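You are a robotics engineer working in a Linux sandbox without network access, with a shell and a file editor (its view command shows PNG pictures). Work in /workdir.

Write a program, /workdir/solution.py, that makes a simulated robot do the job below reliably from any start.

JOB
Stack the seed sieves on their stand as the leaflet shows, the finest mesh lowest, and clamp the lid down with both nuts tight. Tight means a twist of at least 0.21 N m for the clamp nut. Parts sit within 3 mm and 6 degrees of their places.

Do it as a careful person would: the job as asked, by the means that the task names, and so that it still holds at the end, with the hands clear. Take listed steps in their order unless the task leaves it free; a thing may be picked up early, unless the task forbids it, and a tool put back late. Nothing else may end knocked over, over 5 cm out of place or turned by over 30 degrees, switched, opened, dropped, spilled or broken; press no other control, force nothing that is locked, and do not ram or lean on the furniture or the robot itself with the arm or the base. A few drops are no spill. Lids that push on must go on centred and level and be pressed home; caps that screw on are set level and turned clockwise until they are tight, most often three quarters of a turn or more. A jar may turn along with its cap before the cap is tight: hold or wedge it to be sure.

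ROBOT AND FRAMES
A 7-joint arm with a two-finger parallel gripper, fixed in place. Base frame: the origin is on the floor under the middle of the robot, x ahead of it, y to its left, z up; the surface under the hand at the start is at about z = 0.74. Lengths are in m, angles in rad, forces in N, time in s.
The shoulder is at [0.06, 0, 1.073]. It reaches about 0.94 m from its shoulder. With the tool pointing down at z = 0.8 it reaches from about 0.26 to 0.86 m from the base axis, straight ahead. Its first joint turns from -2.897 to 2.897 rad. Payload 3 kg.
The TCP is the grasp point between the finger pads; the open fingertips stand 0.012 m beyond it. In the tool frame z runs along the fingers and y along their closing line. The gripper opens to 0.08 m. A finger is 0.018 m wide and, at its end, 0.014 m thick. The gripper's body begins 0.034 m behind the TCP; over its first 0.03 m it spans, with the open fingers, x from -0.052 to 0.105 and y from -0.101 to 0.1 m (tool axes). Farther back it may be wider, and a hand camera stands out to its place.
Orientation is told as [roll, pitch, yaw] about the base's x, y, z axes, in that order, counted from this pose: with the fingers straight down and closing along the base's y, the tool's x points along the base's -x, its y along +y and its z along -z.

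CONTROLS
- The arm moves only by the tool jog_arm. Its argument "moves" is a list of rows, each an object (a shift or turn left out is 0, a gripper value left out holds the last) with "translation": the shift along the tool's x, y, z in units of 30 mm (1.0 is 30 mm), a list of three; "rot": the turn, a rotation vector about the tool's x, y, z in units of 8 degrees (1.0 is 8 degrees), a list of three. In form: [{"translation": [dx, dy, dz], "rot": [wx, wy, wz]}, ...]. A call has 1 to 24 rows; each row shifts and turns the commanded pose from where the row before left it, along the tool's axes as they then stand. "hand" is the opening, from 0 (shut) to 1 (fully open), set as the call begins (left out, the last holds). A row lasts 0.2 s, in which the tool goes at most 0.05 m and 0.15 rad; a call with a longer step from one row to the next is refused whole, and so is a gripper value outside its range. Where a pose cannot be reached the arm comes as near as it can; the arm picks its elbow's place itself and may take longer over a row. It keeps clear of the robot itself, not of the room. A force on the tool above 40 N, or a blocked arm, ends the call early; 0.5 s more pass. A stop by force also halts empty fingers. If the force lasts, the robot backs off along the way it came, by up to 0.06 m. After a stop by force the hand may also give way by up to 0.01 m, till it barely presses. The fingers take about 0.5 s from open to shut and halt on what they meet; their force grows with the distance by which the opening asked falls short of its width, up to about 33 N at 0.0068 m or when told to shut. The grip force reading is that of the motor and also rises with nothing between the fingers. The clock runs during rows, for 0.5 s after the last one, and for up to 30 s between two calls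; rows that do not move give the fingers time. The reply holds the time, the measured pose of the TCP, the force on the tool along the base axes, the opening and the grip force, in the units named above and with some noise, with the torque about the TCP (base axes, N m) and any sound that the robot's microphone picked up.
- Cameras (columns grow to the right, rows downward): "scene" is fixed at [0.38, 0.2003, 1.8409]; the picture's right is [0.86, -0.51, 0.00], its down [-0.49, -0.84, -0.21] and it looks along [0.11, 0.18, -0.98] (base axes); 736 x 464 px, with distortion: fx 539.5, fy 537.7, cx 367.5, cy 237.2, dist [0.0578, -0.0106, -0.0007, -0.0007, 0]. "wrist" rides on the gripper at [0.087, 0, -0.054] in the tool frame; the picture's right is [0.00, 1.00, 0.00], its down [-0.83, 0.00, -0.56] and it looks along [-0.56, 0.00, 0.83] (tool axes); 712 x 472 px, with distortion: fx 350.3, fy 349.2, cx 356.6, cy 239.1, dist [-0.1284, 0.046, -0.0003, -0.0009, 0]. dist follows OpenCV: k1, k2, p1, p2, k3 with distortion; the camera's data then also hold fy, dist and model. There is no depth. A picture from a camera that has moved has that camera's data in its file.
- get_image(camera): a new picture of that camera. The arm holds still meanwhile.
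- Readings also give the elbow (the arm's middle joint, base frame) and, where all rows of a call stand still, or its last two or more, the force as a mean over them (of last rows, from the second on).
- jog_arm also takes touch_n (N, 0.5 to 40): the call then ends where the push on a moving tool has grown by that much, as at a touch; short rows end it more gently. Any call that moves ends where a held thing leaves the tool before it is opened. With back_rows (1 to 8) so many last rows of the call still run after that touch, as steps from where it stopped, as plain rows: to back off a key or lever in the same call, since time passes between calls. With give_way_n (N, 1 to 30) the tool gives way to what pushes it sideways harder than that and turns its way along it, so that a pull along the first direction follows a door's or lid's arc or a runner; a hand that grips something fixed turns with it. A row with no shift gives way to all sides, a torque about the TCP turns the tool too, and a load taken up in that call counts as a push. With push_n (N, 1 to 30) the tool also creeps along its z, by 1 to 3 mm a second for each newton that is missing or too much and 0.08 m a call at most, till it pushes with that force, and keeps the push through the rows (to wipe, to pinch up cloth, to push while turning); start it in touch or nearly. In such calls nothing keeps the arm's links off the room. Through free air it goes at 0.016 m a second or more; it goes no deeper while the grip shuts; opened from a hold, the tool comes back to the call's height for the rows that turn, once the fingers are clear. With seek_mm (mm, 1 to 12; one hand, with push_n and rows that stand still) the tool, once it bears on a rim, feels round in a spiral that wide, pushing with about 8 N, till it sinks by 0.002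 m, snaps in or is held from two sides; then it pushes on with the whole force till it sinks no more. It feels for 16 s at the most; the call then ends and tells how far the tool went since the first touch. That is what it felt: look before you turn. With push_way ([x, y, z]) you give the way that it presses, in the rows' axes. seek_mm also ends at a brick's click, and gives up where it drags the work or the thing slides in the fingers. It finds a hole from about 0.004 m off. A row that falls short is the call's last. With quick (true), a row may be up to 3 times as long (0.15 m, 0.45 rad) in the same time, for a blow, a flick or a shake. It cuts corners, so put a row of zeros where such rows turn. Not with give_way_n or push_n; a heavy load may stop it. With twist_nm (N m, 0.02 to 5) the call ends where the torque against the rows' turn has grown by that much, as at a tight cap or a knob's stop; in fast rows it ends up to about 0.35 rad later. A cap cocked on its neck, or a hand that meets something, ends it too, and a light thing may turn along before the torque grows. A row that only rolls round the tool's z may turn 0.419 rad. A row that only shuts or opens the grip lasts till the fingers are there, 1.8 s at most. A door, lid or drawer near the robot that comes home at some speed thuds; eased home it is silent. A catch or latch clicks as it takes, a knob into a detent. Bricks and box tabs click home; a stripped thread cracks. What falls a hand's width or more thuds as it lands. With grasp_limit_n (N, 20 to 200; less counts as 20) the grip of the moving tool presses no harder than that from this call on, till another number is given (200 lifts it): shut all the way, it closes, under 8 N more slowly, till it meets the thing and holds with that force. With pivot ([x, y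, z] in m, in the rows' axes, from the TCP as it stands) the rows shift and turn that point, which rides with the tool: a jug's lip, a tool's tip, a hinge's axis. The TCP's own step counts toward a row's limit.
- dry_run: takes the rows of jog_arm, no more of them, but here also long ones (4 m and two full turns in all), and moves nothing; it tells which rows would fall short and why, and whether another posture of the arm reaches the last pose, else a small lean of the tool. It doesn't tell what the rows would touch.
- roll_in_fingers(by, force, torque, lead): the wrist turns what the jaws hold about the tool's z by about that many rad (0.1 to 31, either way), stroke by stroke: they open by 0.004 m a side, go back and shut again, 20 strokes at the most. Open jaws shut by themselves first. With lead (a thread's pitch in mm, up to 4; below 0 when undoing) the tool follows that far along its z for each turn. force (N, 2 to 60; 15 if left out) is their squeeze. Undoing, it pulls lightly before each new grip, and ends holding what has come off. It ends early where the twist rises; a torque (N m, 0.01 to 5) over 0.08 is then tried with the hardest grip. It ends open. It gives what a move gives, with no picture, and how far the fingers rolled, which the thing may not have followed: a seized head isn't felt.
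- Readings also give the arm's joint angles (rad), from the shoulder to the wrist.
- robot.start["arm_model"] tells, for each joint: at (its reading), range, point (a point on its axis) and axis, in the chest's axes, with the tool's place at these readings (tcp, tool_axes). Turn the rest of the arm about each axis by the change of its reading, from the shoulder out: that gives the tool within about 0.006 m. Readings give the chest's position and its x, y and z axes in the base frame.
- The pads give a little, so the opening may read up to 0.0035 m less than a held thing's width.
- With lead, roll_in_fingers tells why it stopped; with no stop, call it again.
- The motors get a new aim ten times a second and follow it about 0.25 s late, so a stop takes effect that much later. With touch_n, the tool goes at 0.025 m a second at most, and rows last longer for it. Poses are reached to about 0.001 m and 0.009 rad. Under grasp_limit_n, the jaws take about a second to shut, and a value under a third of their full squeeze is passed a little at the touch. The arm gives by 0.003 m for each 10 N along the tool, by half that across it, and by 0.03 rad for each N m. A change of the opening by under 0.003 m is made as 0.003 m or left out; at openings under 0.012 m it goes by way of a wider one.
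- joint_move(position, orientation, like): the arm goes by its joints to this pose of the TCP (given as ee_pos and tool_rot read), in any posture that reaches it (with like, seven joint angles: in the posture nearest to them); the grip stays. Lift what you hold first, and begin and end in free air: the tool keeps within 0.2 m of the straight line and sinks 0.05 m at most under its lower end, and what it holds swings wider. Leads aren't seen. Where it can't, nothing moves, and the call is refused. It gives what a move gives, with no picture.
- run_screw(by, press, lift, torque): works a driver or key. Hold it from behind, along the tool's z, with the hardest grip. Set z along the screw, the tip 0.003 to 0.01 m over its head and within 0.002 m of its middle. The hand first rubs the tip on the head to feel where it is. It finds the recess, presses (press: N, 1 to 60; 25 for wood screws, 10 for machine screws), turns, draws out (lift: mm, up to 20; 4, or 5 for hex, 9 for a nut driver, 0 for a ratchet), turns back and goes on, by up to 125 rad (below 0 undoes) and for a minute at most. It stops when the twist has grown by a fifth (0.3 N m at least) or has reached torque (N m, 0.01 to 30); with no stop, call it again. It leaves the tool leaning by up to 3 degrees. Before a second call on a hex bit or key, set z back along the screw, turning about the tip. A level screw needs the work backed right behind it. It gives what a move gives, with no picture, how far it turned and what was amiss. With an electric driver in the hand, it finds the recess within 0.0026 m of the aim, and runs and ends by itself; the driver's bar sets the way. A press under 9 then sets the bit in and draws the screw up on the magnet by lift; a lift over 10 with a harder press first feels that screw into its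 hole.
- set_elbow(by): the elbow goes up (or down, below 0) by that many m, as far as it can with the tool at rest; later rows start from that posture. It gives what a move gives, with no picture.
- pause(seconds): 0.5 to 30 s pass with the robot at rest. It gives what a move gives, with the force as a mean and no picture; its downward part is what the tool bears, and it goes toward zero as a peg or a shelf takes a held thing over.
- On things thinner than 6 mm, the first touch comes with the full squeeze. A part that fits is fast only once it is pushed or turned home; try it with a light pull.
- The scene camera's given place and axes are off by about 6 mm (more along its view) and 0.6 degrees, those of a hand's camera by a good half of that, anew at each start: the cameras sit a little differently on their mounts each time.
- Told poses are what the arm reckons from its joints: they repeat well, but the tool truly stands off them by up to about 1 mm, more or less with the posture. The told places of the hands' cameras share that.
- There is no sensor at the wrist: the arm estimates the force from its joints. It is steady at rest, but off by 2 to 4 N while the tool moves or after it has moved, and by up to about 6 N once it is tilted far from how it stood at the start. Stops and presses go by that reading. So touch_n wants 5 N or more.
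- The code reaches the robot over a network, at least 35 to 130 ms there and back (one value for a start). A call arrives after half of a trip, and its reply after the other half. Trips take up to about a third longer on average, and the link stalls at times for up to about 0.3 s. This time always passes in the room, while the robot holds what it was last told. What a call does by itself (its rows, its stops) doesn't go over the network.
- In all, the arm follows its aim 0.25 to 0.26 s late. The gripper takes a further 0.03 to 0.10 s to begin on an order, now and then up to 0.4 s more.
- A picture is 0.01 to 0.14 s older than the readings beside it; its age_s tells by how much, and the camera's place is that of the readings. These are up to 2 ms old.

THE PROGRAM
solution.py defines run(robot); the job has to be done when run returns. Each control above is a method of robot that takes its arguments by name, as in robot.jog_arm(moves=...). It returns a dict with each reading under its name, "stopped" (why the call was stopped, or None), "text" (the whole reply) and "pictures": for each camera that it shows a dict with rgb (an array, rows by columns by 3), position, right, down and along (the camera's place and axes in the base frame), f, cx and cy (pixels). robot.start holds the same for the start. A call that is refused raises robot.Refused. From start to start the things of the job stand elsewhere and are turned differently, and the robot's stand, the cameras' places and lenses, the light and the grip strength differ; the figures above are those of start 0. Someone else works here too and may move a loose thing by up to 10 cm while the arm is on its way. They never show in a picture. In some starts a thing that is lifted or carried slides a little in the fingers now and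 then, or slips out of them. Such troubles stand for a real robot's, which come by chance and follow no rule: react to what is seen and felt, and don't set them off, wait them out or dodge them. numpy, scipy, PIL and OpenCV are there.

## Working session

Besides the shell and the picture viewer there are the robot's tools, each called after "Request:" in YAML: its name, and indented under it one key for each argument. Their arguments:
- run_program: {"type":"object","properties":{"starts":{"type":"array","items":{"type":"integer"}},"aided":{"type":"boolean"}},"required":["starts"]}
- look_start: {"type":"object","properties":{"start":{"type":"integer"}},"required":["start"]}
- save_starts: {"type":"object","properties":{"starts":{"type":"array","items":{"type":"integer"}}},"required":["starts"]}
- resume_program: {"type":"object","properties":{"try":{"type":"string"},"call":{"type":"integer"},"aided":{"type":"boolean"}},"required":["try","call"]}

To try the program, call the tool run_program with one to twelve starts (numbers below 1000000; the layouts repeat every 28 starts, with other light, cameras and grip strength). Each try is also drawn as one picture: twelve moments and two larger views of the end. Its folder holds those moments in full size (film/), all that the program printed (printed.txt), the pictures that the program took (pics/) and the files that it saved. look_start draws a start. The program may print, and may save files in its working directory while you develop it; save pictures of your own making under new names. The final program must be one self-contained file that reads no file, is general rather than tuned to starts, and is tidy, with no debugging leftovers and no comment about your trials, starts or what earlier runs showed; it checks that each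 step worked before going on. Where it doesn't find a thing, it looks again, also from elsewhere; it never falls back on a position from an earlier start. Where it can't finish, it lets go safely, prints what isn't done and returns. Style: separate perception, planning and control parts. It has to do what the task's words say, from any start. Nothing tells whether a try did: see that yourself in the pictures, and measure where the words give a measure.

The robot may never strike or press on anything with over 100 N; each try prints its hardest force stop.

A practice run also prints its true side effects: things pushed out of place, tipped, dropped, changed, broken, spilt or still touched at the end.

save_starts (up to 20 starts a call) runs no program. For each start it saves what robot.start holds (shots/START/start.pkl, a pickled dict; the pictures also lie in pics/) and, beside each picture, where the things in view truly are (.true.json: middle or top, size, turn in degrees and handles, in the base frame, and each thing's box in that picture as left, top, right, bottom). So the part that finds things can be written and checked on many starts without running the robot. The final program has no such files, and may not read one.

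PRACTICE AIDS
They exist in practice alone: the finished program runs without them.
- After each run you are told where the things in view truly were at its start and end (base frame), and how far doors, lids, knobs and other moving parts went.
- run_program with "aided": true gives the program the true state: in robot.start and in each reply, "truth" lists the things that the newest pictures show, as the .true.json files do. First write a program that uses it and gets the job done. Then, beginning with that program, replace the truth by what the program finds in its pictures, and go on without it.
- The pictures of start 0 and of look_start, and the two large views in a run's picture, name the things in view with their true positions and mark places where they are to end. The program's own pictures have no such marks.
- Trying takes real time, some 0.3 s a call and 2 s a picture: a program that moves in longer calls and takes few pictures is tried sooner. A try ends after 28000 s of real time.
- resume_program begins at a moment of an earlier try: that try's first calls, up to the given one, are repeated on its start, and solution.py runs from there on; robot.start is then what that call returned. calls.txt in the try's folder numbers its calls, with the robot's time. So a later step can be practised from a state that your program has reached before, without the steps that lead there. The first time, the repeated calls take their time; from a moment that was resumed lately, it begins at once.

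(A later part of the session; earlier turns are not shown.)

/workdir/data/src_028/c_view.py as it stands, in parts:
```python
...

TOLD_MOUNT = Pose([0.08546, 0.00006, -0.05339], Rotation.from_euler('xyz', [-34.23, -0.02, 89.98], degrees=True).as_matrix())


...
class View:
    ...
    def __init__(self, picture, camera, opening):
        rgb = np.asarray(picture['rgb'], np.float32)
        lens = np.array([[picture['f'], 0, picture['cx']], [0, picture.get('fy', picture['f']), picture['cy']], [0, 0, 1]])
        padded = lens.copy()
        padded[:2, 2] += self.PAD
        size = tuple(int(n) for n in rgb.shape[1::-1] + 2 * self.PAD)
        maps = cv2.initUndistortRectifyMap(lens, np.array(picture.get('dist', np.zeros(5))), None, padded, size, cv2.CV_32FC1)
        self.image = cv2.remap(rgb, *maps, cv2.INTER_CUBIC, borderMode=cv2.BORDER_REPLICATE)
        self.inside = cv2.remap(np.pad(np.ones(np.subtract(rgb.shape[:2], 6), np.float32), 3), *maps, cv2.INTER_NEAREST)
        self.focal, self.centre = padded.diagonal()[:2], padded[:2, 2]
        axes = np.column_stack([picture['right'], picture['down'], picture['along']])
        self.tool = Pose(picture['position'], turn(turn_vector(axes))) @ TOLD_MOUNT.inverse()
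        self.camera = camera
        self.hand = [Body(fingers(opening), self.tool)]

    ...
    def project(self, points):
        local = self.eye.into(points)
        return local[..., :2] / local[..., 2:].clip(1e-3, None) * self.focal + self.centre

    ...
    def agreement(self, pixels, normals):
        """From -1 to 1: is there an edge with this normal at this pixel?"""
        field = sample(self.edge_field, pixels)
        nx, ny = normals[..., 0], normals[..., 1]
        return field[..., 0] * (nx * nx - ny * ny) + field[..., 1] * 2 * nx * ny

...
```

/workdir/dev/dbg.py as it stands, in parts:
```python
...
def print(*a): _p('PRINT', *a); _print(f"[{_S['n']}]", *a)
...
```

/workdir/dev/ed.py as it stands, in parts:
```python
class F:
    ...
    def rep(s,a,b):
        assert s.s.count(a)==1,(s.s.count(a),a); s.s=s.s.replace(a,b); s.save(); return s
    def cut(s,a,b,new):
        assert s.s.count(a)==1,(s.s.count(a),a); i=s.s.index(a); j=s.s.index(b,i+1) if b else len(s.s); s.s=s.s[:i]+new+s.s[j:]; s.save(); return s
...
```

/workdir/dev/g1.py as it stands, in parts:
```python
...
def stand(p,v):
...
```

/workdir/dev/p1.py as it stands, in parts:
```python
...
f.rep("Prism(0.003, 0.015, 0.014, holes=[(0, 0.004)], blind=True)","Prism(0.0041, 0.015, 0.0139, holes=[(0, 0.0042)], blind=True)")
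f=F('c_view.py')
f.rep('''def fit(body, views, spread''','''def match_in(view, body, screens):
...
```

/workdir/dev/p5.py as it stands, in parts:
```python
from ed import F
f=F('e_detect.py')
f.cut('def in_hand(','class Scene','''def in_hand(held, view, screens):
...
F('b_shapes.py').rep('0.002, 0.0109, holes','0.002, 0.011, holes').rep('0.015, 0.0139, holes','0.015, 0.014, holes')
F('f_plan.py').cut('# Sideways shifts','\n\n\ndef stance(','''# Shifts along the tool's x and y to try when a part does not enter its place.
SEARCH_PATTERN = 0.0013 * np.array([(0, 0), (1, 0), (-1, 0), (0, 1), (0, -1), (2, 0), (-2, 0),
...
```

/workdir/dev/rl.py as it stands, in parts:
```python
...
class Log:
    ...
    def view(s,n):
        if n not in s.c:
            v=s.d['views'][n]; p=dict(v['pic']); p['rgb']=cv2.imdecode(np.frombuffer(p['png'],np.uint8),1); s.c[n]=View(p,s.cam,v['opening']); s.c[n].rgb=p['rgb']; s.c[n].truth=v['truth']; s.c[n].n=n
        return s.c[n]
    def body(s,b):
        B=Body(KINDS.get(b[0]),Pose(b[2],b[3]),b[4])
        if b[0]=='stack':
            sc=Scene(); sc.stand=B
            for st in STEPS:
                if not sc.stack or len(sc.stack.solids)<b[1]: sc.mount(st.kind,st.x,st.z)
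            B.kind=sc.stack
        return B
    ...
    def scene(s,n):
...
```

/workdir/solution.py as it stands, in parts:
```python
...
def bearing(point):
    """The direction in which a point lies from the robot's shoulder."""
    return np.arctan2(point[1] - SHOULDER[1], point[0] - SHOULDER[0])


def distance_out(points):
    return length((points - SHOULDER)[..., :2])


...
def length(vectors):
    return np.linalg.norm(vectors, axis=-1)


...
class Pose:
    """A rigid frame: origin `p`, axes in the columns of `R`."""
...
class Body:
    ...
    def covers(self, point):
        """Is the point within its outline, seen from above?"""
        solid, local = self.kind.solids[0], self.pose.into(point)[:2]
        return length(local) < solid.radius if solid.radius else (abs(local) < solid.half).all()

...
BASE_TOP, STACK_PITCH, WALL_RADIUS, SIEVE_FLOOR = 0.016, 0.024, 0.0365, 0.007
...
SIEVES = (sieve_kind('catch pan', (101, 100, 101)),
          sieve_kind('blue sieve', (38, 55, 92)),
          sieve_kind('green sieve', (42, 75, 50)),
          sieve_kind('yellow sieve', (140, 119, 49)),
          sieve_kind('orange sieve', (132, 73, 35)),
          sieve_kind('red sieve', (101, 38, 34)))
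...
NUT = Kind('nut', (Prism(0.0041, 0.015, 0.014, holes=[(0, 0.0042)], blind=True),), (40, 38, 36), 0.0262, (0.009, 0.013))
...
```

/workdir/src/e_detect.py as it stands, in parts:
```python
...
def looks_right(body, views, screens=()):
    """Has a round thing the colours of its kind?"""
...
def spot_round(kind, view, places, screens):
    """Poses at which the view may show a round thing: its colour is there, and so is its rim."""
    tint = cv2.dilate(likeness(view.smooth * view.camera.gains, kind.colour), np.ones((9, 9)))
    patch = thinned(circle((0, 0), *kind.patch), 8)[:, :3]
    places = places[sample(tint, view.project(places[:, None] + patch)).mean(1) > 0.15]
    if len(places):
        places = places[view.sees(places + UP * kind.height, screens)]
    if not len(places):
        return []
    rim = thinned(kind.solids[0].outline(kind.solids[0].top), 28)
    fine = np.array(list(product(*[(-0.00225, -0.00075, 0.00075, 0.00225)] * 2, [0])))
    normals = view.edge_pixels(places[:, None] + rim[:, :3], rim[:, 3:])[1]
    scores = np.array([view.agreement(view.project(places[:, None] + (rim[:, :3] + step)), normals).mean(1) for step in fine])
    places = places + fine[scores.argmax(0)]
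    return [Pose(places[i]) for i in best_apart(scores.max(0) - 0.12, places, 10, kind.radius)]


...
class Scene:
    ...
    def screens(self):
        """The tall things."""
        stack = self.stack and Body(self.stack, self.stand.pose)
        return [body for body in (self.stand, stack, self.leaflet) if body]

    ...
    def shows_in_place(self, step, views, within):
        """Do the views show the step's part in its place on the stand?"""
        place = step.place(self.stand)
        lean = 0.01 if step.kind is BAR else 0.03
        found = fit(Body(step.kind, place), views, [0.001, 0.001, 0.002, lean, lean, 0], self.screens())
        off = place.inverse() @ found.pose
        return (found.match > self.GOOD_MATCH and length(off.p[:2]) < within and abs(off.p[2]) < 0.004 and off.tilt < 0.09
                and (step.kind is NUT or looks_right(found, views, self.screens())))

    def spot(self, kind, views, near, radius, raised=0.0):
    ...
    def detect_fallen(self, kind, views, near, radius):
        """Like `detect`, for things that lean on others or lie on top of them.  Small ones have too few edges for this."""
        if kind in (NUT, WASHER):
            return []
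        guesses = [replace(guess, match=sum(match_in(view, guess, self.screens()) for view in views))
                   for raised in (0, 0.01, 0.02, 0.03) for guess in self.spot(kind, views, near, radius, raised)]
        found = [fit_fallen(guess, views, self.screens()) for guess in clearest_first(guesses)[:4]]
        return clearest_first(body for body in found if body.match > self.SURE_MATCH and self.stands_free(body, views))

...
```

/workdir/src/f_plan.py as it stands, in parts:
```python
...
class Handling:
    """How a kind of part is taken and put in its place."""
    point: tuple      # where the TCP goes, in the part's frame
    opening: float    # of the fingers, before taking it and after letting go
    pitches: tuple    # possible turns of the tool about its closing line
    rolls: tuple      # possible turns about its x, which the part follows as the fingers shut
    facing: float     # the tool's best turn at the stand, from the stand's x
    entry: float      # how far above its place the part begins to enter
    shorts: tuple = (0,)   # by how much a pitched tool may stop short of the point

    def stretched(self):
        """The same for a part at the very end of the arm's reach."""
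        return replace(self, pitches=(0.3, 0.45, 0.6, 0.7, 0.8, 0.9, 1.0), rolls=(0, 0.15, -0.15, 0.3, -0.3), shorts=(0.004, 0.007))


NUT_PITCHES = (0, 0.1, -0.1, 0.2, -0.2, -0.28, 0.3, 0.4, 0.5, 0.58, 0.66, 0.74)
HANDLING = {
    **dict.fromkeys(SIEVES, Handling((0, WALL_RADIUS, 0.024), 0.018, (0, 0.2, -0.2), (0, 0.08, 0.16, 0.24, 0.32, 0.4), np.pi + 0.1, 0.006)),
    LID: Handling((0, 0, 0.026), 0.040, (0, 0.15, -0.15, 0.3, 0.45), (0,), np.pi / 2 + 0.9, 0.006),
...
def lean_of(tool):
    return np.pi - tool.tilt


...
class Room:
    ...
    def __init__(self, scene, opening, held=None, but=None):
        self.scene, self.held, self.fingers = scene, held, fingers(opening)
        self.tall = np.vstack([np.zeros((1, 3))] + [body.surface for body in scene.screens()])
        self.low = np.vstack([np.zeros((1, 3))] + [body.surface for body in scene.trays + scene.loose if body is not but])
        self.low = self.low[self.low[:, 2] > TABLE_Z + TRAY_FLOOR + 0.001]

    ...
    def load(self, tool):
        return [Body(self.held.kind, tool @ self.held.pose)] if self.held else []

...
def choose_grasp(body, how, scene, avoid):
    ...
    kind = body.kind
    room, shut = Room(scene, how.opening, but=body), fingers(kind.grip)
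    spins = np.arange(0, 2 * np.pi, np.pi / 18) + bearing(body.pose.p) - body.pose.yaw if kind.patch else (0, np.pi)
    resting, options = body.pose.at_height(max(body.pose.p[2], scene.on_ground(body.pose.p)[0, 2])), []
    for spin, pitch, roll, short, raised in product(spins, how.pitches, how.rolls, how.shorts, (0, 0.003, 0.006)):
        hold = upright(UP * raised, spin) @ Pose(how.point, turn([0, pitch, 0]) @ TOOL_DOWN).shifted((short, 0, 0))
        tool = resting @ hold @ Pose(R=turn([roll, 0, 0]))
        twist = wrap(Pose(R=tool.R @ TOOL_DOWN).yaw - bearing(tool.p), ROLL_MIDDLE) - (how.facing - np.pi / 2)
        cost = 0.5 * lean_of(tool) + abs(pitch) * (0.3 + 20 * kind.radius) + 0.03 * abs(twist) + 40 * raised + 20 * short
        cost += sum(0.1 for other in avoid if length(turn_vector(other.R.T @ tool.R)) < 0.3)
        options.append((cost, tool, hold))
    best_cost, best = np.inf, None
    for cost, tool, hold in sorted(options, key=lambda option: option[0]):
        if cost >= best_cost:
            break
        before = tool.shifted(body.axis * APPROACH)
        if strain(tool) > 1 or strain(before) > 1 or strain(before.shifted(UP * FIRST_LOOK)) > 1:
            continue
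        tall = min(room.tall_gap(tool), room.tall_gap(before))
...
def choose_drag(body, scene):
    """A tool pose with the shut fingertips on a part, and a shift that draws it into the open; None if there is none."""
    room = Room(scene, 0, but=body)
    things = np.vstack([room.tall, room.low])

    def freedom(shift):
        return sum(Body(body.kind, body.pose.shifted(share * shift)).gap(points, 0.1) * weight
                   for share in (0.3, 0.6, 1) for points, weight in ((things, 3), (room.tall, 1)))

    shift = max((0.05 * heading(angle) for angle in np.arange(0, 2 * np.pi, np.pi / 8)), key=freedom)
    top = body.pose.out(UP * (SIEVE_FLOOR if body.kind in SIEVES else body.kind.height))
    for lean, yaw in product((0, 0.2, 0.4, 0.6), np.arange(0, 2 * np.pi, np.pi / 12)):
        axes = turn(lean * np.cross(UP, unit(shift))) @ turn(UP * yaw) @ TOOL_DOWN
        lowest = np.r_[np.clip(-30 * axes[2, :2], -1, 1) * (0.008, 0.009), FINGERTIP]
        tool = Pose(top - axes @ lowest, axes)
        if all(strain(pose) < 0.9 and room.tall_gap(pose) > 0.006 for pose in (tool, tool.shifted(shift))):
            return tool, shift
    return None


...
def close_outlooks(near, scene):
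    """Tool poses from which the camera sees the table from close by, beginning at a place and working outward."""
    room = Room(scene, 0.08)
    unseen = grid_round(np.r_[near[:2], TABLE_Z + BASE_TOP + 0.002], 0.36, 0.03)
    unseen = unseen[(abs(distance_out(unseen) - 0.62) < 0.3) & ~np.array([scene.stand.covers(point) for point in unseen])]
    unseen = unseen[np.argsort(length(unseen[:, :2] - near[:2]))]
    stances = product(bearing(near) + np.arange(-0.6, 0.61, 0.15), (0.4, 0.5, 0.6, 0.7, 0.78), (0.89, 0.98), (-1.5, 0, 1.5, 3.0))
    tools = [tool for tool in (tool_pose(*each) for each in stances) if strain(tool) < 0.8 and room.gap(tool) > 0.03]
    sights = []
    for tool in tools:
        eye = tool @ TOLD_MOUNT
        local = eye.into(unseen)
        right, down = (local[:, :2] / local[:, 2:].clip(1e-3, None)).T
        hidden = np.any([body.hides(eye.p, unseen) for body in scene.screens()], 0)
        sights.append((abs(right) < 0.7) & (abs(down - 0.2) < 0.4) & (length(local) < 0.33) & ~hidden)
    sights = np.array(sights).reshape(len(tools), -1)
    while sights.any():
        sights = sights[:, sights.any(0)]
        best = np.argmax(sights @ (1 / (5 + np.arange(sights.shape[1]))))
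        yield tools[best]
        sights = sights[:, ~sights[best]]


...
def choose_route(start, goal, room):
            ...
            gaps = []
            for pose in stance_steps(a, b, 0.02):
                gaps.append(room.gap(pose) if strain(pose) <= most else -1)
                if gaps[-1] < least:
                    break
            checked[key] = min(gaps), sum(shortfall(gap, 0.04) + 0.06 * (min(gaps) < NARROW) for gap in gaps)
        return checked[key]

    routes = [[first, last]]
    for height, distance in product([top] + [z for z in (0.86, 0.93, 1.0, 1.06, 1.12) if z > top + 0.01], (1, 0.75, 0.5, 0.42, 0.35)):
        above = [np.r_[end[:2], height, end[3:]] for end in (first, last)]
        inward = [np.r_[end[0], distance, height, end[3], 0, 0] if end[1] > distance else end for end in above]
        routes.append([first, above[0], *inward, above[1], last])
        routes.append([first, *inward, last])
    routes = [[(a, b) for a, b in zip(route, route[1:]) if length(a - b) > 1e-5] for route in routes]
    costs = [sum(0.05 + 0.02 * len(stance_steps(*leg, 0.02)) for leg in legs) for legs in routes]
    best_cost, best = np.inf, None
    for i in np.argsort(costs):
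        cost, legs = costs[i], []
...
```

```bash
cd /workdir/dev && cat > /tmp/e.py <<'EOF'
from ed import F
c=F('c_view.py')
c.rep("""TOLD_MOUNT = Pose([0.08546, 0.00006, -0.05339], Rotation.from_euler('xyz', [-34.23, -0.02, 89.98], degrees=True).as_matrix())""",
"""TOLD_MOUNT = Pose([0.08546, 0.00006, -0.05339],
                  Rotation.from_euler('xyz', [-34.23, -0.02, 89.98], degrees=True).as_matrix())""")
c.rep("""        lens = np.array([[picture['f'], 0, picture['cx']], [0, picture.get('fy', picture['f']), picture['cy']], [0, 0, 1]])
""","""        fy, distortion = picture.get('fy', picture['f']), np.array(picture.get('dist', np.zeros(5)))
        lens = np.array([[picture['f'], 0, picture['cx']], [0, fy, picture['cy']], [0, 0, 1]])
""")
c.rep("""cv2.initUndistortRectifyMap(lens, np.array(picture.get('dist', np.zeros(5))), None,""","""cv2.initUndistortRectifyMap(lens, distortion, None,""")
e=F('e_detect.py')
e.rep("""    scores = np.array([view.agreement(view.project(places[:, None] + (rim[:, :3] + step)), normals).mean(1) for step in fine])""",
"""    scores = np.array([view.agreement(view.project(places[:, None] + (rim[:, :3] + step)), normals).mean(1)
                       for step in fine])""")
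e.rep("""        return (found.match > self.GOOD_MATCH and length(off.p[:2]) < within and abs(off.p[2]) < 0.004 and off.tilt < 0.09
                and (step.kind is NUT or looks_right(found, views, self.screens())))""",
"""        return (found.match > self.GOOD_MATCH
                and length(off.p[:2]) < within and abs(off.p[2]) < 0.004 and off.tilt < 0.09
                and (step.kind is NUT or looks_right(found, views, self.screens())))""")
e.rep('''"""Like `detect`, for things that lean on others or lie on top of them.  Small ones have too few edges for this."""''',
'''"""Like `detect`, for things that lean or lie on others.  Small ones have too few edges for this."""''')
f=F('f_plan.py')
f.cut("    point: tuple      # where","    def stretched","""    point: tuple          # where the TCP goes, in the part's frame
    opening: float        # of the fingers, before taking it and after letting go
    pitches: tuple        # possible turns of the tool about its closing line
    rolls: tuple          # possible turns about its x, which the part follows as the fingers shut
    facing: float         # the tool's best turn at the stand, from the stand's x
    entry: float          # how far above its place the part begins to enter
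    shorts: tuple = (0,)  # by how much a pitched tool may stop short of the point

""")
f.rep("""        return replace(self, pitches=(0.3, 0.45, 0.6, 0.7, 0.8, 0.9, 1.0), rolls=(0, 0.15, -0.15, 0.3, -0.3), shorts=(0.004, 0.007))""",
"""        return replace(self, pitches=(0.3, 0.45, 0.6, 0.7, 0.8, 0.9, 1.0), rolls=(0, 0.15, -0.15, 0.3, -0.3),
                       shorts=(0.004, 0.007))""")
f.rep("""NUT_PITCHES = (""","""SIEVE_ROLLS = (0, 0.08, 0.16, 0.24, 0.32, 0.4)
NUT_PITCHES = (""")
f.rep("""    **dict.fromkeys(SIEVES, Handling((0, WALL_RADIUS, 0.024), 0.018, (0, 0.2, -0.2), (0, 0.08, 0.16, 0.24, 0.32, 0.4), np.pi + 0.1, 0.006)),""",
"""    **dict.fromkeys(SIEVES, Handling((0, WALL_RADIUS, 0.024), 0.018, (0, 0.2, -0.2), SIEVE_ROLLS, np.pi + 0.1, 0.006)),""")
f.rep("""        self.tall = np.vstack([np.zeros((1, 3))] + [body.surface for body in scene.screens()])
        self.low = np.vstack([np.zeros((1, 3))] + [body.surface for body in scene.trays + scene.loose if body is not but])
""","""        self.tall, self.low = (np.vstack([np.zeros((1, 3))] + [body.surface for body in bodies if body is not but])
                               for bodies in (scene.screens(), scene.trays + scene.loose))
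""")
f.rep("""        cost = 0.5 * lean_of(tool) + abs(pitch) * (0.3 + 20 * kind.radius) + 0.03 * abs(twist) + 40 * raised + 20 * short
        cost += sum(0.1 for other""","""        cost = 0.5 * lean_of(tool) + abs(pitch) * (0.3 + 20 * kind.radius) + 0.03 * abs(twist)
        cost += 40 * raised + 20 * short
        cost += sum(0.1 for other""")
f.rep('''"""A tool pose with the shut fingertips on a part, and a shift that draws it into the open; None if there is none."""''',
'''"""A tool pose with the shut fingertips on a part, and a shift that draws it into the open; or None."""''')
f.rep("""    unseen = unseen[(abs(distance_out(unseen) - 0.62) < 0.3) & ~np.array([scene.stand.covers(point) for point in unseen])]
""","""    unseen = np.array([point for point in unseen
                       if abs(distance_out(point) - 0.62) < 0.3 and not scene.stand.covers(point)])
""")
f.rep("""    stances = product(bearing(near) + np.arange(-0.6, 0.61, 0.15), (0.4, 0.5, 0.6, 0.7, 0.78), (0.89, 0.98), (-1.5, 0, 1.5, 3.0))""",
"""    stances = product(bearing(near) + np.arange(-0.6, 0.61, 0.15), (0.4, 0.5, 0.6, 0.7, 0.78), (0.89, 0.98),
                      (-1.5, 0, 1.5, 3.0))""")
f.rep("""    routes = [[first, last]]
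    for height, distance in product([top] + [z for z in (0.86, 0.93, 1.0, 1.06, 1.12) if z > top + 0.01], (1, 0.75, 0.5, 0.42, 0.35)):""",
"""    routes = [[first, last]]
    heights = [top] + [z for z in (0.86, 0.93, 1.0, 1.06, 1.12) if z > top + 0.01]
    for height, distance in product(heights, (1, 0.75, 0.5, 0.42, 0.35)):""")
EOF
PYTHONPATH=. python3 /tmp/e.py && cd .. && ./mk.sh final && awk 'length>120{print FNR": "length}' solution.py; ls shots | head -40 | tr '\n' ' '; ls shots/0 shots/0/pics; python3 - <<'EOF'
import json,glob,collections
names=collections.Counter()
for f in glob.glob('/workdir/shots/*/pics/*scene.true.json'):
    d=json.load(open(f))
    items=d if isinstance(d,list) else d.get('things',d)
    names.update([i['name'] for i in items])
print(names)
EOF
```

```text
1697 solution.py
0 1 10 11 12 13 14 15 16 17 18 19 2 20 21 22 23 24 25 26 27 3 4 5 6 7 8 9 shots/0:
pics
start.pkl

shots/0/pics:
000_scene.json
000_scene.png
000_scene.true.json
000_wrist.json
000_wrist.png
000_wrist.true.json
Counter({'steel washer': 56, 'clamp nut': 56, 'sieve stand': 28, 'catch pan': 28, 'green sieve': 28, 'yellow sieve': 28, 'orange sieve': 28, 'sieve lid': 28, 'clamp bar': 28, 'blue sieve': 27, 'red sieve': 27, 'sieve tray': 11, 'clamp parts tray': 8, 'sieve leaflet': 2})
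```

Request:
run_program:
  starts: [112,113,114,115,116,117,118,119,120,121,122,123]

```text
start 112: the program ran to its end; ended at 1025 s after 463 calls; force stops 0; side effects: none; picture: runs/032_start112/film.png
truly, at the start (base frame, m): sieve stand middle [0.522, 0.402, 0.846], turned -62.0 degrees; catch pan middle [0.503, 0.59, 0.76], turned -59.0 degrees; blue sieve middle [0.3, 0.713, 0.76], turned -59.0 degrees; green sieve middle [0.449, 0.68, 0.76], turned -59.0 degrees; yellow sieve middle [0.409, 0.533, 0.76], turned -59.0 degrees; orange sieve middle [0.394, 0.77, 0.76], turned -59.0 degrees; red sieve middle [0.332, 0.612, 0.76], turned -80.0 degrees; sieve lid middle [0.617, 0.256, 0.758], turned 130.0 degrees; clamp bar middle [0.659, 0.109, 0.758], turned -58.0 degrees; steel washer middle [0.732, 0.143, 0.754], turned -58.0 degrees; steel washer middle [0.764, 0.093, 0.754], turned -58.0 degrees; clamp nut middle [0.858, 0.135, 0.752], turned -131.0 degrees; clamp nut middle [0.741, 0.266, 0.752], turned -6.0 degrees; sieve tray middle [0.402, 0.652, 0.744], turned -59.0 degrees
truly, at the end (base frame, m): sieve stand middle [0.522, 0.402, 0.846], turned -62.0 degrees; catch pan middle [0.522, 0.403, 0.771], turned -14.0 degrees; blue sieve middle [0.522, 0.403, 0.795], turned -103.0 degrees; green sieve middle [0.522, 0.403, 0.819], turned -103.0 degrees; yellow sieve middle [0.523, 0.402, 0.843], turned -66.0 degrees; orange sieve middle [0.523, 0.402, 0.867], turned -109.0 degrees; red sieve middle [0.523, 0.402, 0.891], turned -128.0 degrees; sieve lid middle [0.523, 0.403, 0.913], turned 95.0 degrees; clamp bar middle [0.522, 0.402, 0.932], turned -62.0 degrees; steel washer middle [0.554, 0.344, 0.938], turned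 -41.0 degrees; steel washer middle [0.491, 0.461, 0.938], turned -41.0 degrees; clamp nut middle [0.553, 0.344, 0.947], turned -133.0 degrees; clamp nut middle [0.491, 0.46, 0.947], turned -3.0 degrees
The left nut bears a twist of more than 0.40 N m.
The right nut bears a twist of more than 0.39 N m.
The left nut bears a twist of more than 0.40 N m.
The sieves are stacked and the lid is clamped down with both nuts tight.

start 113: the program ran to its end; ended at 1085 s after 490 calls; force stops 0; side effects: none; picture: runs/032_start113/film.png
truly, at the start (base frame, m): sieve stand middle [0.648, 0.171, 0.846], turned -82.0 degrees; catch pan middle [0.7, 0.398, 0.76], turned -80.0 degrees; blue sieve middle [0.554, 0.585, 0.76], turned -80.0 degrees; green sieve middle [0.681, 0.501, 0.76], turned -80.0 degrees; yellow sieve middle [0.592, 0.378, 0.76], turned -80.0 degrees; orange sieve middle [0.662, 0.605, 0.76], turned -80.0 degrees; red sieve middle [0.573, 0.481, 0.76], turned -80.0 degrees; sieve lid middle [0.744, 0.02, 0.758], turned -45.0 degrees; clamp bar middle [0.706, -0.147, 0.758], turned -79.0 degrees; steel washer middle [0.786, -0.141, 0.754], turned -79.0 degrees; steel washer middle [0.798, -0.2, 0.754], turned -79.0 degrees; clamp nut middle [0.835, -0.07, 0.752], turned -81.0 degrees; clamp nut middle [0.894, -0.185, 0.752], turned -176.0 degrees; sieve tray middle [0.627, 0.491, 0.744], turned -80.0 degrees
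truly, at the end (base frame, m): sieve stand middle [0.648, 0.171, 0.846], turned -82.0 degrees; catch pan middle [0.648, 0.171, 0.771], turned -114.0 degrees; blue sieve middle [0.648, 0.171, 0.795], turned -131.0 degrees; green sieve middle [0.649, 0.171, 0.819], turned -123.0 degrees; yellow sieve middle [0.648, 0.171, 0.843], turned -100.0 degrees; orange sieve middle [0.648, 0.171, 0.867], turned -102.0 degrees; red sieve middle [0.648, 0.171, 0.891], turned -127.0 degrees; sieve lid middle [0.648, 0.171, 0.913], turned 40.0 degrees; clamp bar middle [0.648, 0.17, 0.932], turned -82.0 degrees; steel washer middle [0.657, 0.105, 0.938], turned -70.0 degrees; steel washer middle [0.639, 0.236, 0.938], turned -65.0 degrees; clamp nut middle [0.639, 0.236, 0.947], turned -92.0 degrees; clamp nut middle [0.657, 0.106, 0.947], turned 4.0 degrees
Attempt 1 to place the orange sieve: the orange sieve does not lie where it was seen.
The left nut bears a twist of more than 0.38 N m.
The right nut bears a twist of more than 0.39 N m.
The left nut bears a twist of more than 0.38 N m.
The sieves are stacked and the lid is clamped down with both nuts tight.

start 114: the program ran to its end; ended at 1338 s after 818 calls; force stops 0; side effects: none; picture: runs/032_start114/film.png
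truly, at the start (base frame, m): sieve stand middle [0.427, 0.435, 0.846], turned -41.0 degrees; catch pan middle [0.397, 0.628, 0.76], turned -49.0 degrees; blue sieve middle [0.176, 0.712, 0.76], turned -49.0 degrees; green sieve middle [0.328, 0.706, 0.76], turned -49.0 degrees; yellow sieve middle [0.315, 0.555, 0.76], turned -49.0 degrees; orange sieve middle [0.258, 0.785, 0.76], turned -49.0 degrees; red sieve middle [0.078, 0.551, 0.755], turned -159.0 degrees; sieve lid middle [0.654, 0.339, 0.758], turned -48.0 degrees; clamp bar middle [0.63, 0.171, 0.758], turned -48.0 degrees; steel washer middle [0.697, 0.217, 0.754], turned -48.0 degrees; steel washer middle [0.737, 0.172, 0.754], turned -48.0 degrees; clamp nut middle [0.844, 0.239, 0.749], turned 14.0 degrees; clamp nut middle [0.736, 0.28, 0.752], turned 170.0 degrees; sieve tray middle [0.287, 0.67, 0.744], turned -49.0 degrees
truly, at the end (base frame, m): sieve stand middle [0.426, 0.435, 0.846], turned -41.0 degrees; catch pan middle [0.426, 0.435, 0.771], turned 60.0 degrees; blue sieve middle [0.426, 0.436, 0.795], turned -89.0 degrees; green sieve middle [0.426, 0.436, 0.819], turned -66.0 degrees; yellow sieve middle [0.425, 0.436, 0.843], turned -24.0 degrees; orange sieve middle [0.424, 0.436, 0.867], turned -87.0 degrees; red sieve middle [0.424, 0.437, 0.891], turned 150.0 degrees; sieve lid middle [0.424, 0.436, 0.913], turned 39.0 degrees; clamp bar middle [0.6, 0.274, 0.75], turned -38.0 degrees; steel washer middle [0.697, 0.217, 0.754], turned -48.0 degrees; steel washer middle [0.737, 0.172, 0.754], turned -48.0 degrees; clamp nut middle [0.844, 0.239, 0.749], turned 14.0 degrees; clamp nut middle [0.736, 0.28, 0.752], turned 170.0 degrees; clamp parts tray middle [0.653, 0.258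, 0.746], turned -48.0 degrees
Attempt 1 to place the green sieve: the green sieve does not lie where it was seen.
Attempt 1 to place the clamp bar: the clamp bar does not go home.
Attempt 2 to place the clamp bar: the clamp bar does not go home.
Attempt 3 to place the clamp bar: the clamp bar does not go home.
Attempt 4 to place the clamp bar: the clamp bar does not go home.
Attempt 5 to place the clamp bar: the clamp bar does not go home.
Attempt 6 to place the clamp bar: the clamp bar does not go home.
Attempt 7 to place the clamp bar: the clamp bar does not go home.
Attempt 8 to place the clamp bar: the clamp bar does not go home.
Stopping, as all attempts to place the clamp bar have failed.  Not done: place the clamp bar, place the left washer, place the right washer, place the left nut, tighten the left nut, place the right nut, tighten the right nut, tighten the left nut.

start 115: the program ran to its end; ended at 999 s after 466 calls; force stops 0; side effects: none; picture: runs/032_start115/film.png
truly, at the start (base frame, m): sieve stand middle [0.562, 0.38, 0.846], turned -63.0 degrees; catch pan middle [0.558, 0.569, 0.76], turned -58.0 degrees; blue sieve middle [0.334, 0.7, 0.76], turned -12.0 degrees; green sieve middle [0.502, 0.658, 0.76], turned -58.0 degrees; yellow sieve middle [0.472, 0.496, 0.76], turned 109.0 degrees; orange sieve middle [0.447, 0.748, 0.76], turned -58.0 degrees; red sieve middle [0.409, 0.601, 0.76], turned -58.0 degrees; sieve lid middle [0.685, 0.247, 0.758], turned 69.0 degrees; clamp bar middle [0.707, 0.079, 0.758], turned -58.0 degrees; steel washer middle [0.78, 0.113, 0.754], turned -58.0 degrees; steel washer middle [0.811, 0.062, 0.754], turned -58.0 degrees; clamp nut middle [0.787, 0.204, 0.752], turned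 -132.0 degrees; clamp nut middle [0.835, 0.176, 0.752], turned 108.0 degrees
truly, at the end (base frame, m): sieve stand middle [0.562, 0.38, 0.846], turned -63.0 degrees; catch pan middle [0.562, 0.381, 0.771], turned -13.0 degrees; blue sieve middle [0.563, 0.381, 0.795], turned -63.0 degrees; green sieve middle [0.563, 0.381, 0.819], turned -98.0 degrees; yellow sieve middle [0.563, 0.381, 0.843], turned 116.0 degrees; orange sieve middle [0.564, 0.381, 0.867], turned -105.0 degrees; red sieve middle [0.564, 0.381, 0.891], turned -102.0 degrees; sieve lid middle [0.564, 0.382, 0.913], turned 84.0 degrees; clamp bar middle [0.562, 0.38, 0.932], turned -63.0 degrees; steel washer middle [0.592, 0.322, 0.938], turned -54.0 degrees; steel washer middle [0.532, 0.439, 0.938], turned -54.0 degrees; clamp nut middle [0.532, 0.439, 0.947], turned -143.0 degrees; clamp nut middle [0.592, 0.322, 0.947], turned 52.0 degrees
The left nut bears a twist of more than 0.43 N m.
The right nut bears a twist of more than 0.50 N m.
The left nut bears a twist of more than 0.35 N m.
The sieves are stacked and the lid is clamped down with both nuts tight.

start 116: the program ran to its end; ended at 1057 s after 482 calls; force stops 0; side effects: none; picture: runs/032_start116/film.png
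truly, at the start (base frame, m): sieve stand middle [0.507, 0.132, 0.846], turned -79.0 degrees; catch pan middle [0.511, 0.43, 0.76], turned -172.0 degrees; blue sieve middle [0.494, 0.524, 0.76], turned -83.0 degrees; green sieve middle [0.616, 0.433, 0.76], turned -83.0 degrees; yellow sieve middle [0.521, 0.315, 0.76], turned -83.0 degrees; orange sieve middle [0.603, 0.537, 0.76], turned -83.0 degrees; red sieve middle [0.332, 0.389, 0.755], turned 176.0 degrees; sieve lid middle [0.654, -0.067, 0.758], turned -67.0 degrees; clamp bar middle [0.563, -0.178, 0.758], turned -83.0 degrees; steel washer middle [0.644, -0.178, 0.754], turned -83.0 degrees; steel washer middle [0.652, -0.238, 0.754], turned -83.0 degrees; clamp nut middle [0.767, -0.154, 0.75], turned -142.0 degrees; clamp nut middle [0.867, -0.224, 0.747], turned 73.0 degrees; sieve tray middle [0.562, 0.426, 0.744], turned -83.0 degrees
truly, at the end (base frame, m): sieve stand middle [0.507, 0.133, 0.846], turned -79.0 degrees; catch pan middle [0.507, 0.132, 0.771], turned 145.0 degrees; blue sieve middle [0.507, 0.132, 0.795], turned -132.0 degrees; green sieve middle [0.507, 0.132, 0.819], turned -123.0 degrees; yellow sieve middle [0.507, 0.133, 0.843], turned -47.0 degrees; orange sieve middle [0.507, 0.133, 0.867], turned -126.0 degrees; red sieve middle [0.507, 0.133, 0.891], turned 122.0 degrees; sieve lid middle [0.506, 0.133, 0.913], turned -64.0 degrees; clamp bar middle [0.507, 0.133, 0.932], turned -79.0 degrees; steel washer middle [0.52, 0.068, 0.938], turned -56.0 degrees; steel washer middle [0.494, 0.197, 0.938], turned -70.0 degrees; clamp nut middle [0.52, 0.068, 0.947], turned -164.0 degrees; clamp nut middle [0.494, 0.197, 0.947], turned 75.0 degrees
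Attempt 1 to place the right washer: the washer does not lie where it was seen.
The left nut bears a twist of more than 0.40 N m.
The right nut bears a twist of more than 0.40 N m.
The left nut bears a twist of more than 0.40 N m.
The sieves are stacked and the lid is clamped down with both nuts tight.

start 117: the program ran to its end; ended at 1076 s after 492 calls; force stops 0; side effects: none; picture: runs/032_start117/film.png
truly, at the start (base frame, m): sieve stand middle [0.492, 0.411, 0.846], turned -55.0 degrees; catch pan middle [0.433, 0.597, 0.76], turned -58.0 degrees; blue sieve middle [0.227, 0.716, 0.76], turned -58.0 degrees; green sieve middle [0.377, 0.686, 0.76], turned -58.0 degrees; yellow sieve middle [0.34, 0.539, 0.76], turned -58.0 degrees; orange sieve middle [0.32, 0.775, 0.76], turned -58.0 degrees; red sieve middle [0.283, 0.627, 0.76], turned -58.0 degrees; sieve lid middle [0.55, 0.244, 0.758], turned 16.0 degrees; clamp bar middle [0.611, 0.113, 0.758], turned -57.0 degrees; steel washer middle [0.683, 0.148, 0.754], turned -57.0 degrees; steel washer middle [0.716, 0.098, 0.754], turned -57.0 degrees; clamp nut middle [0.837, 0.143, 0.749], turned -33.0 degrees; clamp nut middle [0.78, 0.237, 0.747], turned -82.0 degrees; sieve tray middle [0.33, 0.657, 0.744], turned -58.0 degrees; clamp parts tray middle [0.646, 0.196, 0.746], turned -57.0 degrees; sieve leaflet middle [0.74, 0.586, 0.873], turned -56.0 degrees
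truly, at the end (base frame, m): sieve stand middle [0.492, 0.411, 0.846], turned -55.0 degrees; catch pan middle [0.492, 0.411, 0.771], turned -23.0 degrees; blue sieve middle [0.492, 0.411, 0.795], turned -111.0 degrees; green sieve middle [0.492, 0.411, 0.819], turned -99.0 degrees; yellow sieve middle [0.493, 0.411, 0.843], turned -77.0 degrees; orange sieve middle [0.492, 0.411, 0.867], turned -106.0 degrees; red sieve middle [0.492, 0.411, 0.891], turned -105.0 degrees; sieve lid middle [0.492, 0.411, 0.913], turned -14.0 degrees; clamp bar middle [0.492, 0.41, 0.932], turned -55.0 degrees; steel washer middle [0.53, 0.356, 0.938], turned -45.0 degrees; steel washer middle [0.454, 0.465, 0.938], turned -51.0 degrees; clamp nut middle [0.53, 0.356, 0.947], turned 146.0 degrees; clamp nut middle [0.454, 0.465, 0.947], turned -99.0 degrees
Attempt 1 to place the lid: the lid does not lie where it was seen.
The left nut bears a twist of more than 0.39 N m.
The right nut bears a twist of more than 0.44 N m.
The left nut bears a twist of more than 0.44 N m.
The sieves are stacked and the lid is clamped down with both nuts tight.

start 118: the program ran to its end; ended at 982 s after 454 calls; force stops 0; side effects: none; picture: runs/032_start118/film.png
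truly, at the start (base frame, m): sieve stand middle [0.533, -0.032, 0.846], turned -92.0 degrees; catch pan middle [0.671, 0.146, 0.76], turned -93.0 degrees; blue sieve middle [0.573, 0.362, 0.76], turned -93.0 degrees; green sieve middle [0.677, 0.251, 0.76], turned -93.0 degrees; yellow sieve middle [0.552, 0.192, 0.76], turned 53.0 degrees; orange sieve middle [0.683, 0.356, 0.76], turned -93.0 degrees; red sieve middle [0.46, 0.311, 0.755], turned -98.0 degrees; sieve lid middle [0.615, -0.217, 0.758], turned -106.0 degrees; clamp bar middle [0.537, -0.344, 0.758], turned -92.0 degrees; steel washer middle [0.616, -0.356, 0.754], turned -92.0 degrees; steel washer middle [0.615, -0.416, 0.754], turned -92.0 degrees; clamp nut middle [0.714, -0.366, 0.752], turned -106.0 degrees; clamp nut middle [0.743, -0.478, 0.747], turned -109.0 degrees; sieve tray middle [0.622, 0.254, 0.744], turned -93.0 degrees
truly, at the end (base frame, m): sieve stand middle [0.532, -0.032, 0.846], turned -92.0 degrees; catch pan middle [0.532, -0.032, 0.771], turned -79.0 degrees; blue sieve middle [0.532, -0.032, 0.795], turned -141.0 degrees; green sieve middle [0.532, -0.032, 0.819], turned -129.0 degrees; yellow sieve middle [0.532, -0.032, 0.843], turned 19.0 degrees; orange sieve middle [0.532, -0.032, 0.867], turned -137.0 degrees; red sieve middle [0.532, -0.032, 0.891], turned -148.0 degrees; sieve lid middle [0.532, -0.032, 0.913], turned -7.0 degrees; clamp bar middle [0.532, -0.033, 0.932], turned -93.0 degrees; steel washer middle [0.529, -0.098, 0.938], turned -79.0 degrees; steel washer middle [0.534, 0.033, 0.938], turned -87.0 degrees; clamp nut middle [0.534, 0.034, 0.947], turned -129.0 degrees; clamp nut middle [0.53, -0.098, 0.947], turned -95.0 degrees
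The left nut bears a twist of more than 0.33 N m.
The right nut bears a twist of more than 0.34 N m.
The left nut bears a twist of more than 0.34 N m.
The sieves are stacked and the lid is clamped down with both nuts tight.

start 119: the program ran to its end; ended at 993 s after 463 calls; force stops 0; side effects: none; picture: runs/032_start119/film.png
truly, at the start (base frame, m): sieve stand middle [0.547, 0.142, 0.846], turned -81.0 degrees; catch pan middle [0.591, 0.329, 0.76], turned -77.0 degrees; blue sieve middle [0.438, 0.51, 0.76], turned -77.0 degrees; green sieve middle [0.568, 0.432, 0.76], turned -77.0 degrees; yellow sieve middle [0.484, 0.305, 0.76], turned -77.0 degrees; orange sieve middle [0.535, 0.55, 0.76], turned 5.0 degrees; red sieve middle [0.262, 0.433, 0.755], turned -105.0 degrees; sieve lid middle [0.577, -0.008, 0.758], turned 30.0 degrees; clamp bar middle [0.59, -0.177, 0.758], turned -76.0 degrees; steel washer middle [0.67, -0.167, 0.754], turned -76.0 degrees; steel washer middle [0.685, -0.225, 0.754], turned -76.0 degrees; clamp nut middle [0.693, 0.003, 0.752], turned -55.0 degrees; clamp nut middle [0.804, -0.162, 0.747], turned 144.0 degrees; clamp parts tray middle [0.651, -0.11, 0.746], turned -76.0 degrees
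truly, at the end (base frame, m): sieve stand middle [0.547, 0.142, 0.846], turned -81.0 degrees; catch pan middle [0.547, 0.142, 0.771], turned -41.0 degrees; blue sieve middle [0.547, 0.142, 0.795], turned -133.0 degrees; green sieve middle [0.547, 0.142, 0.819], turned -122.0 degrees; yellow sieve middle [0.547, 0.142, 0.843], turned -85.0 degrees; orange sieve middle [0.547, 0.142, 0.867], turned -46.0 degrees; red sieve middle [0.547, 0.142, 0.891], turned -172.0 degrees; sieve lid middle [0.548, 0.143, 0.913], turned 31.0 degrees; clamp bar middle [0.547, 0.142, 0.932], turned -82.0 degrees; steel washer middle [0.557, 0.078, 0.938], turned -73.0 degrees; steel washer middle [0.537, 0.207, 0.938], turned -59.0 degrees; clamp nut middle [0.537, 0.207, 0.947], turned -71.0 degrees; clamp nut middle [0.556, 0.077, 0.947], turned 117.0 degrees
Attempt 1 to place the left washer: the washer does not lie where it was seen.
The left nut bears a twist of more than 0.41 N m.
The right nut bears a twist of more than 0.42 N m.
The left nut bears a twist of more than 0.42 N m.
The sieves are stacked and the lid is clamped down with both nuts tight.

start 120: the program ran to its end; ended at 1027 s after 482 calls; force stops 0; side effects: none; picture: runs/032_start120/film.png
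truly, at the start (base frame, m): sieve stand middle [0.598, 0.207, 0.846], turned -70.0 degrees; catch pan middle [0.694, 0.409, 0.76], turned -78.0 degrees; blue sieve middle [0.543, 0.592, 0.76], turned -78.0 degrees; green sieve middle [0.672, 0.512, 0.76], turned -78.0 degrees; yellow sieve middle [0.565, 0.375, 0.76], turned 41.0 degrees; orange sieve middle [0.65, 0.614, 0.76], turned -78.0 degrees; red sieve middle [0.564, 0.489, 0.76], turned -78.0 degrees; sieve lid middle [0.722, -0.035, 0.758], turned -7.0 degrees; clamp bar middle [0.654, -0.116, 0.758], turned -80.0 degrees; steel washer middle [0.734, -0.112, 0.754], turned -80.0 degrees; steel washer middle [0.745, -0.171, 0.754], turned -80.0 degrees; clamp nut middle [0.859, -0.076, 0.747], turned -71.0 degrees; clamp nut middle [0.763, 0.095, 0.752], turned -157.0 degrees
truly, at the end (base frame, m): sieve stand middle [0.597, 0.207, 0.846], turned -70.0 degrees; catch pan middle [0.598, 0.206, 0.771], turned -13.0 degrees; blue sieve middle [0.598, 0.206, 0.795], turned -120.0 degrees; green sieve middle [0.598, 0.206, 0.819], turned -106.0 degrees; yellow sieve middle [0.598, 0.206, 0.843], turned 72.0 degrees; orange sieve middle [0.598, 0.206, 0.867], turned -106.0 degrees; red sieve middle [0.598, 0.206, 0.891], turned -114.0 degrees; sieve lid middle [0.598, 0.207, 0.913], turned 26.0 degrees; clamp bar middle [0.598, 0.206, 0.932], turned -70.0 degrees; steel washer middle [0.62, 0.144, 0.938], turned -61.0 degrees; steel washer middle [0.575, 0.268, 0.938], turned -56.0 degrees; clamp nut middle [0.62, 0.145, 0.947], turned -67.0 degrees; clamp nut middle [0.574, 0.269, 0.947], turned -101.0 degrees
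Attempt 1 to place the lid: the fingers did not shut on the lid.
The left nut bears a twist of more than 0.39 N m.
The right nut bears a twist of more than 0.40 N m.
The left nut bears a twist of more than 0.40 N m.
The sieves are stacked and the lid is clamped down with both nuts tight.

start 121: the program ran to its end; ended at 990 s after 461 calls; force stops 0; side effects: none; picture: runs/032_start121/film.png
truly, at the start (base frame, m): sieve stand middle [0.409, 0.386, 0.846], turned -40.0 degrees; catch pan middle [0.398, 0.6, 0.76], turned -50.0 degrees; blue sieve middle [0.179, 0.69, 0.76], turned -50.0 degrees; green sieve middle [0.331, 0.68, 0.76], turned -50.0 degrees; yellow sieve middle [0.314, 0.529, 0.76], turned -50.0 degrees; orange sieve middle [0.263, 0.761, 0.76], turned -50.0 degrees; red sieve middle [0.226, 0.595, 0.76], turned 119.0 degrees; sieve lid middle [0.645, 0.308, 0.758], turned -45.0 degrees; clamp bar middle [0.662, 0.128, 0.758], turned -45.0 degrees; steel washer middle [0.726, 0.177, 0.754], turned -45.0 degrees; steel washer middle [0.768, 0.134, 0.754], turned -45.0 degrees; clamp nut middle [0.85, 0.197, 0.752], turned -95.0 degrees; clamp nut middle [0.717, 0.276, 0.752], turned 92.0 degrees
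truly, at the end (base frame, m): sieve stand middle [0.409, 0.386, 0.846], turned -40.0 degrees; catch pan middle [0.41, 0.387, 0.771], turned 20.0 degrees; blue sieve middle [0.409, 0.386, 0.795], turned -91.0 degrees; green sieve middle [0.41, 0.386, 0.819], turned -81.0 degrees; yellow sieve middle [0.41, 0.386, 0.843], turned -5.0 degrees; orange sieve middle [0.41, 0.386, 0.867], turned -86.0 degrees; red sieve middle [0.41, 0.387, 0.891], turned 82.0 degrees; sieve lid middle [0.411, 0.387, 0.913], turned -51.0 degrees; clamp bar middle [0.41, 0.386, 0.932], turned -40.0 degrees; steel washer middle [0.46, 0.345, 0.938], turned -29.0 degrees; steel washer middle [0.359, 0.429, 0.938], turned -16.0 degrees; clamp nut middle [0.46, 0.344, 0.947], turned -87.0 degrees; clamp nut middle [0.359, 0.429, 0.947], turned 98.0 degrees
The left nut bears a twist of more than 0.42 N m.
The right nut bears a twist of more than 0.46 N m.
The left nut bears a twist of more than 0.38 N m.
The sieves are stacked and the lid is clamped down with both nuts tight.

start 122: the program ran to its end; ended at 1005 s after 454 calls; force stops 0; side effects: none; picture: runs/032_start122/film.png
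truly, at the start (base frame, m): sieve stand middle [0.551, 0.389, 0.846], turned -62.0 degrees; catch pan middle [0.513, 0.57, 0.76], turned -57.0 degrees; blue sieve middle [0.211, 0.524, 0.755], turned -175.0 degrees; green sieve middle [0.455, 0.658, 0.76], turned -57.0 degrees; yellow sieve middle [0.421, 0.51, 0.76], turned -57.0 degrees; orange sieve middle [0.397, 0.746, 0.76], turned -57.0 degrees; red sieve middle [0.363, 0.597, 0.76], turned -57.0 degrees; sieve lid middle [0.719, 0.216, 0.758], turned 46.0 degrees; clamp bar middle [0.685, 0.078, 0.758], turned -52.0 degrees; steel washer middle [0.754, 0.12, 0.754], turned -52.0 degrees; steel washer middle [0.791, 0.073, 0.754], turned -52.0 degrees; clamp nut middle [0.855, 0.193, 0.75], turned 116.0 degrees; clamp nut middle [0.846, 0.116, 0.752], turned 38.0 degrees; sieve tray middle [0.409, 0.628, 0.744], turned -57.0 degrees
truly, at the end (base frame, m): sieve stand middle [0.551, 0.389, 0.846], turned -63.0 degrees; catch pan middle [0.551, 0.39, 0.771], turned -20.0 degrees; blue sieve middle [0.551, 0.39, 0.795], turned 129.0 degrees; green sieve middle [0.551, 0.39, 0.819], turned -98.0 degrees; yellow sieve middle [0.551, 0.389, 0.843], turned -71.0 degrees; orange sieve middle [0.551, 0.39, 0.867], turned -93.0 degrees; red sieve middle [0.551, 0.389, 0.891], turned -104.0 degrees; sieve lid middle [0.551, 0.389, 0.913], turned 5.0 degrees; clamp bar middle [0.551, 0.388, 0.932], turned -63.0 degrees; steel washer middle [0.581, 0.33, 0.938], turned -53.0 degrees; steel washer middle [0.521, 0.448, 0.938], turned -38.0 degrees; clamp nut middle [0.581, 0.33, 0.947], turned -61.0 degrees; clamp nut middle [0.521, 0.448, 0.947], turned 35.0 degrees
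The left nut bears a twist of more than 0.41 N m.
The right nut bears a twist of more than 0.38 N m.
The left nut bears a twist of more than 0.37 N m.
The sieves are stacked and the lid is clamped down with both nuts tight.

start 123: the program ran to its end; ended at 1173 s after 533 calls; force stops 0; side effects: none; picture: runs/032_start123/film.png
truly, at the start (base frame, m): sieve stand middle [0.568, 0.161, 0.846], turned -84.0 degrees; catch pan middle [0.661, 0.343, 0.76], turned -90.0 degrees; blue sieve middle [0.355, 0.469, 0.755], turned 59.0 degrees; green sieve middle [0.662, 0.448, 0.76], turned -90.0 degrees; yellow sieve middle [0.526, 0.352, 0.76], turned 178.0 degrees; orange sieve middle [0.662, 0.553, 0.76], turned -90.0 degrees; red sieve middle [0.552, 0.449, 0.76], turned -90.0 degrees; sieve lid middle [0.663, -0.031, 0.758], turned 135.0 degrees; clamp bar middle [0.529, -0.158, 0.758], turned -91.0 degrees; steel washer middle [0.609, -0.169, 0.754], turned -91.0 degrees; steel washer middle [0.609, -0.229, 0.754], turned -91.0 degrees; clamp nut middle [0.739, -0.169, 0.747], turned -79.0 degrees; clamp nut middle [0.713, -0.289, 0.747], turned 10.0 degrees; clamp parts tray middle [0.605, -0.109, 0.746], turned -91.0 degrees
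truly, at the end (base frame, m): sieve stand middle [0.568, 0.161, 0.846], turned -84.0 degrees; catch pan middle [0.568, 0.16, 0.771], turned 34.0 degrees; blue sieve middle [0.568, 0.16, 0.795], turned -2.0 degrees; green sieve middle [0.568, 0.161, 0.819], turned -131.0 degrees; yellow sieve middle [0.568, 0.161, 0.843], turned 139.0 degrees; orange sieve middle [0.568, 0.16, 0.867], turned -125.0 degrees; red sieve middle [0.568, 0.16, 0.891], turned -137.0 degrees; sieve lid middle [0.568, 0.161, 0.913], turned 87.0 degrees; clamp bar middle [0.568, 0.161, 0.932], turned -84.0 degrees; steel washer middle [0.575, 0.095, 0.938], turned -61.0 degrees; steel washer middle [0.561, 0.226, 0.938], turned -62.0 degrees; clamp nut middle [0.561, 0.226, 0.947], turned -91.0 degrees; clamp nut middle [0.574, 0.095, 0.947], turned 79.0 degrees
Attempt 1 to place the yellow sieve: the fingers did not shut on the yellow sieve.
Attempt 1 to place the lid: the arm was stopped on its way (stopped in row 9: the held thing left the tool; the commanded pose is now the measured one).
Attempt 1 to place the left washer: the washer does not lie where it was seen.
The left nut bears a twist of more than 0.38 N m.
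The right nut bears a twist of more than 0.41 N m.
The left nut bears a twist of more than 0.36 N m.
The sieves are stacked and the lid is clamped down with both nuts tight.
```

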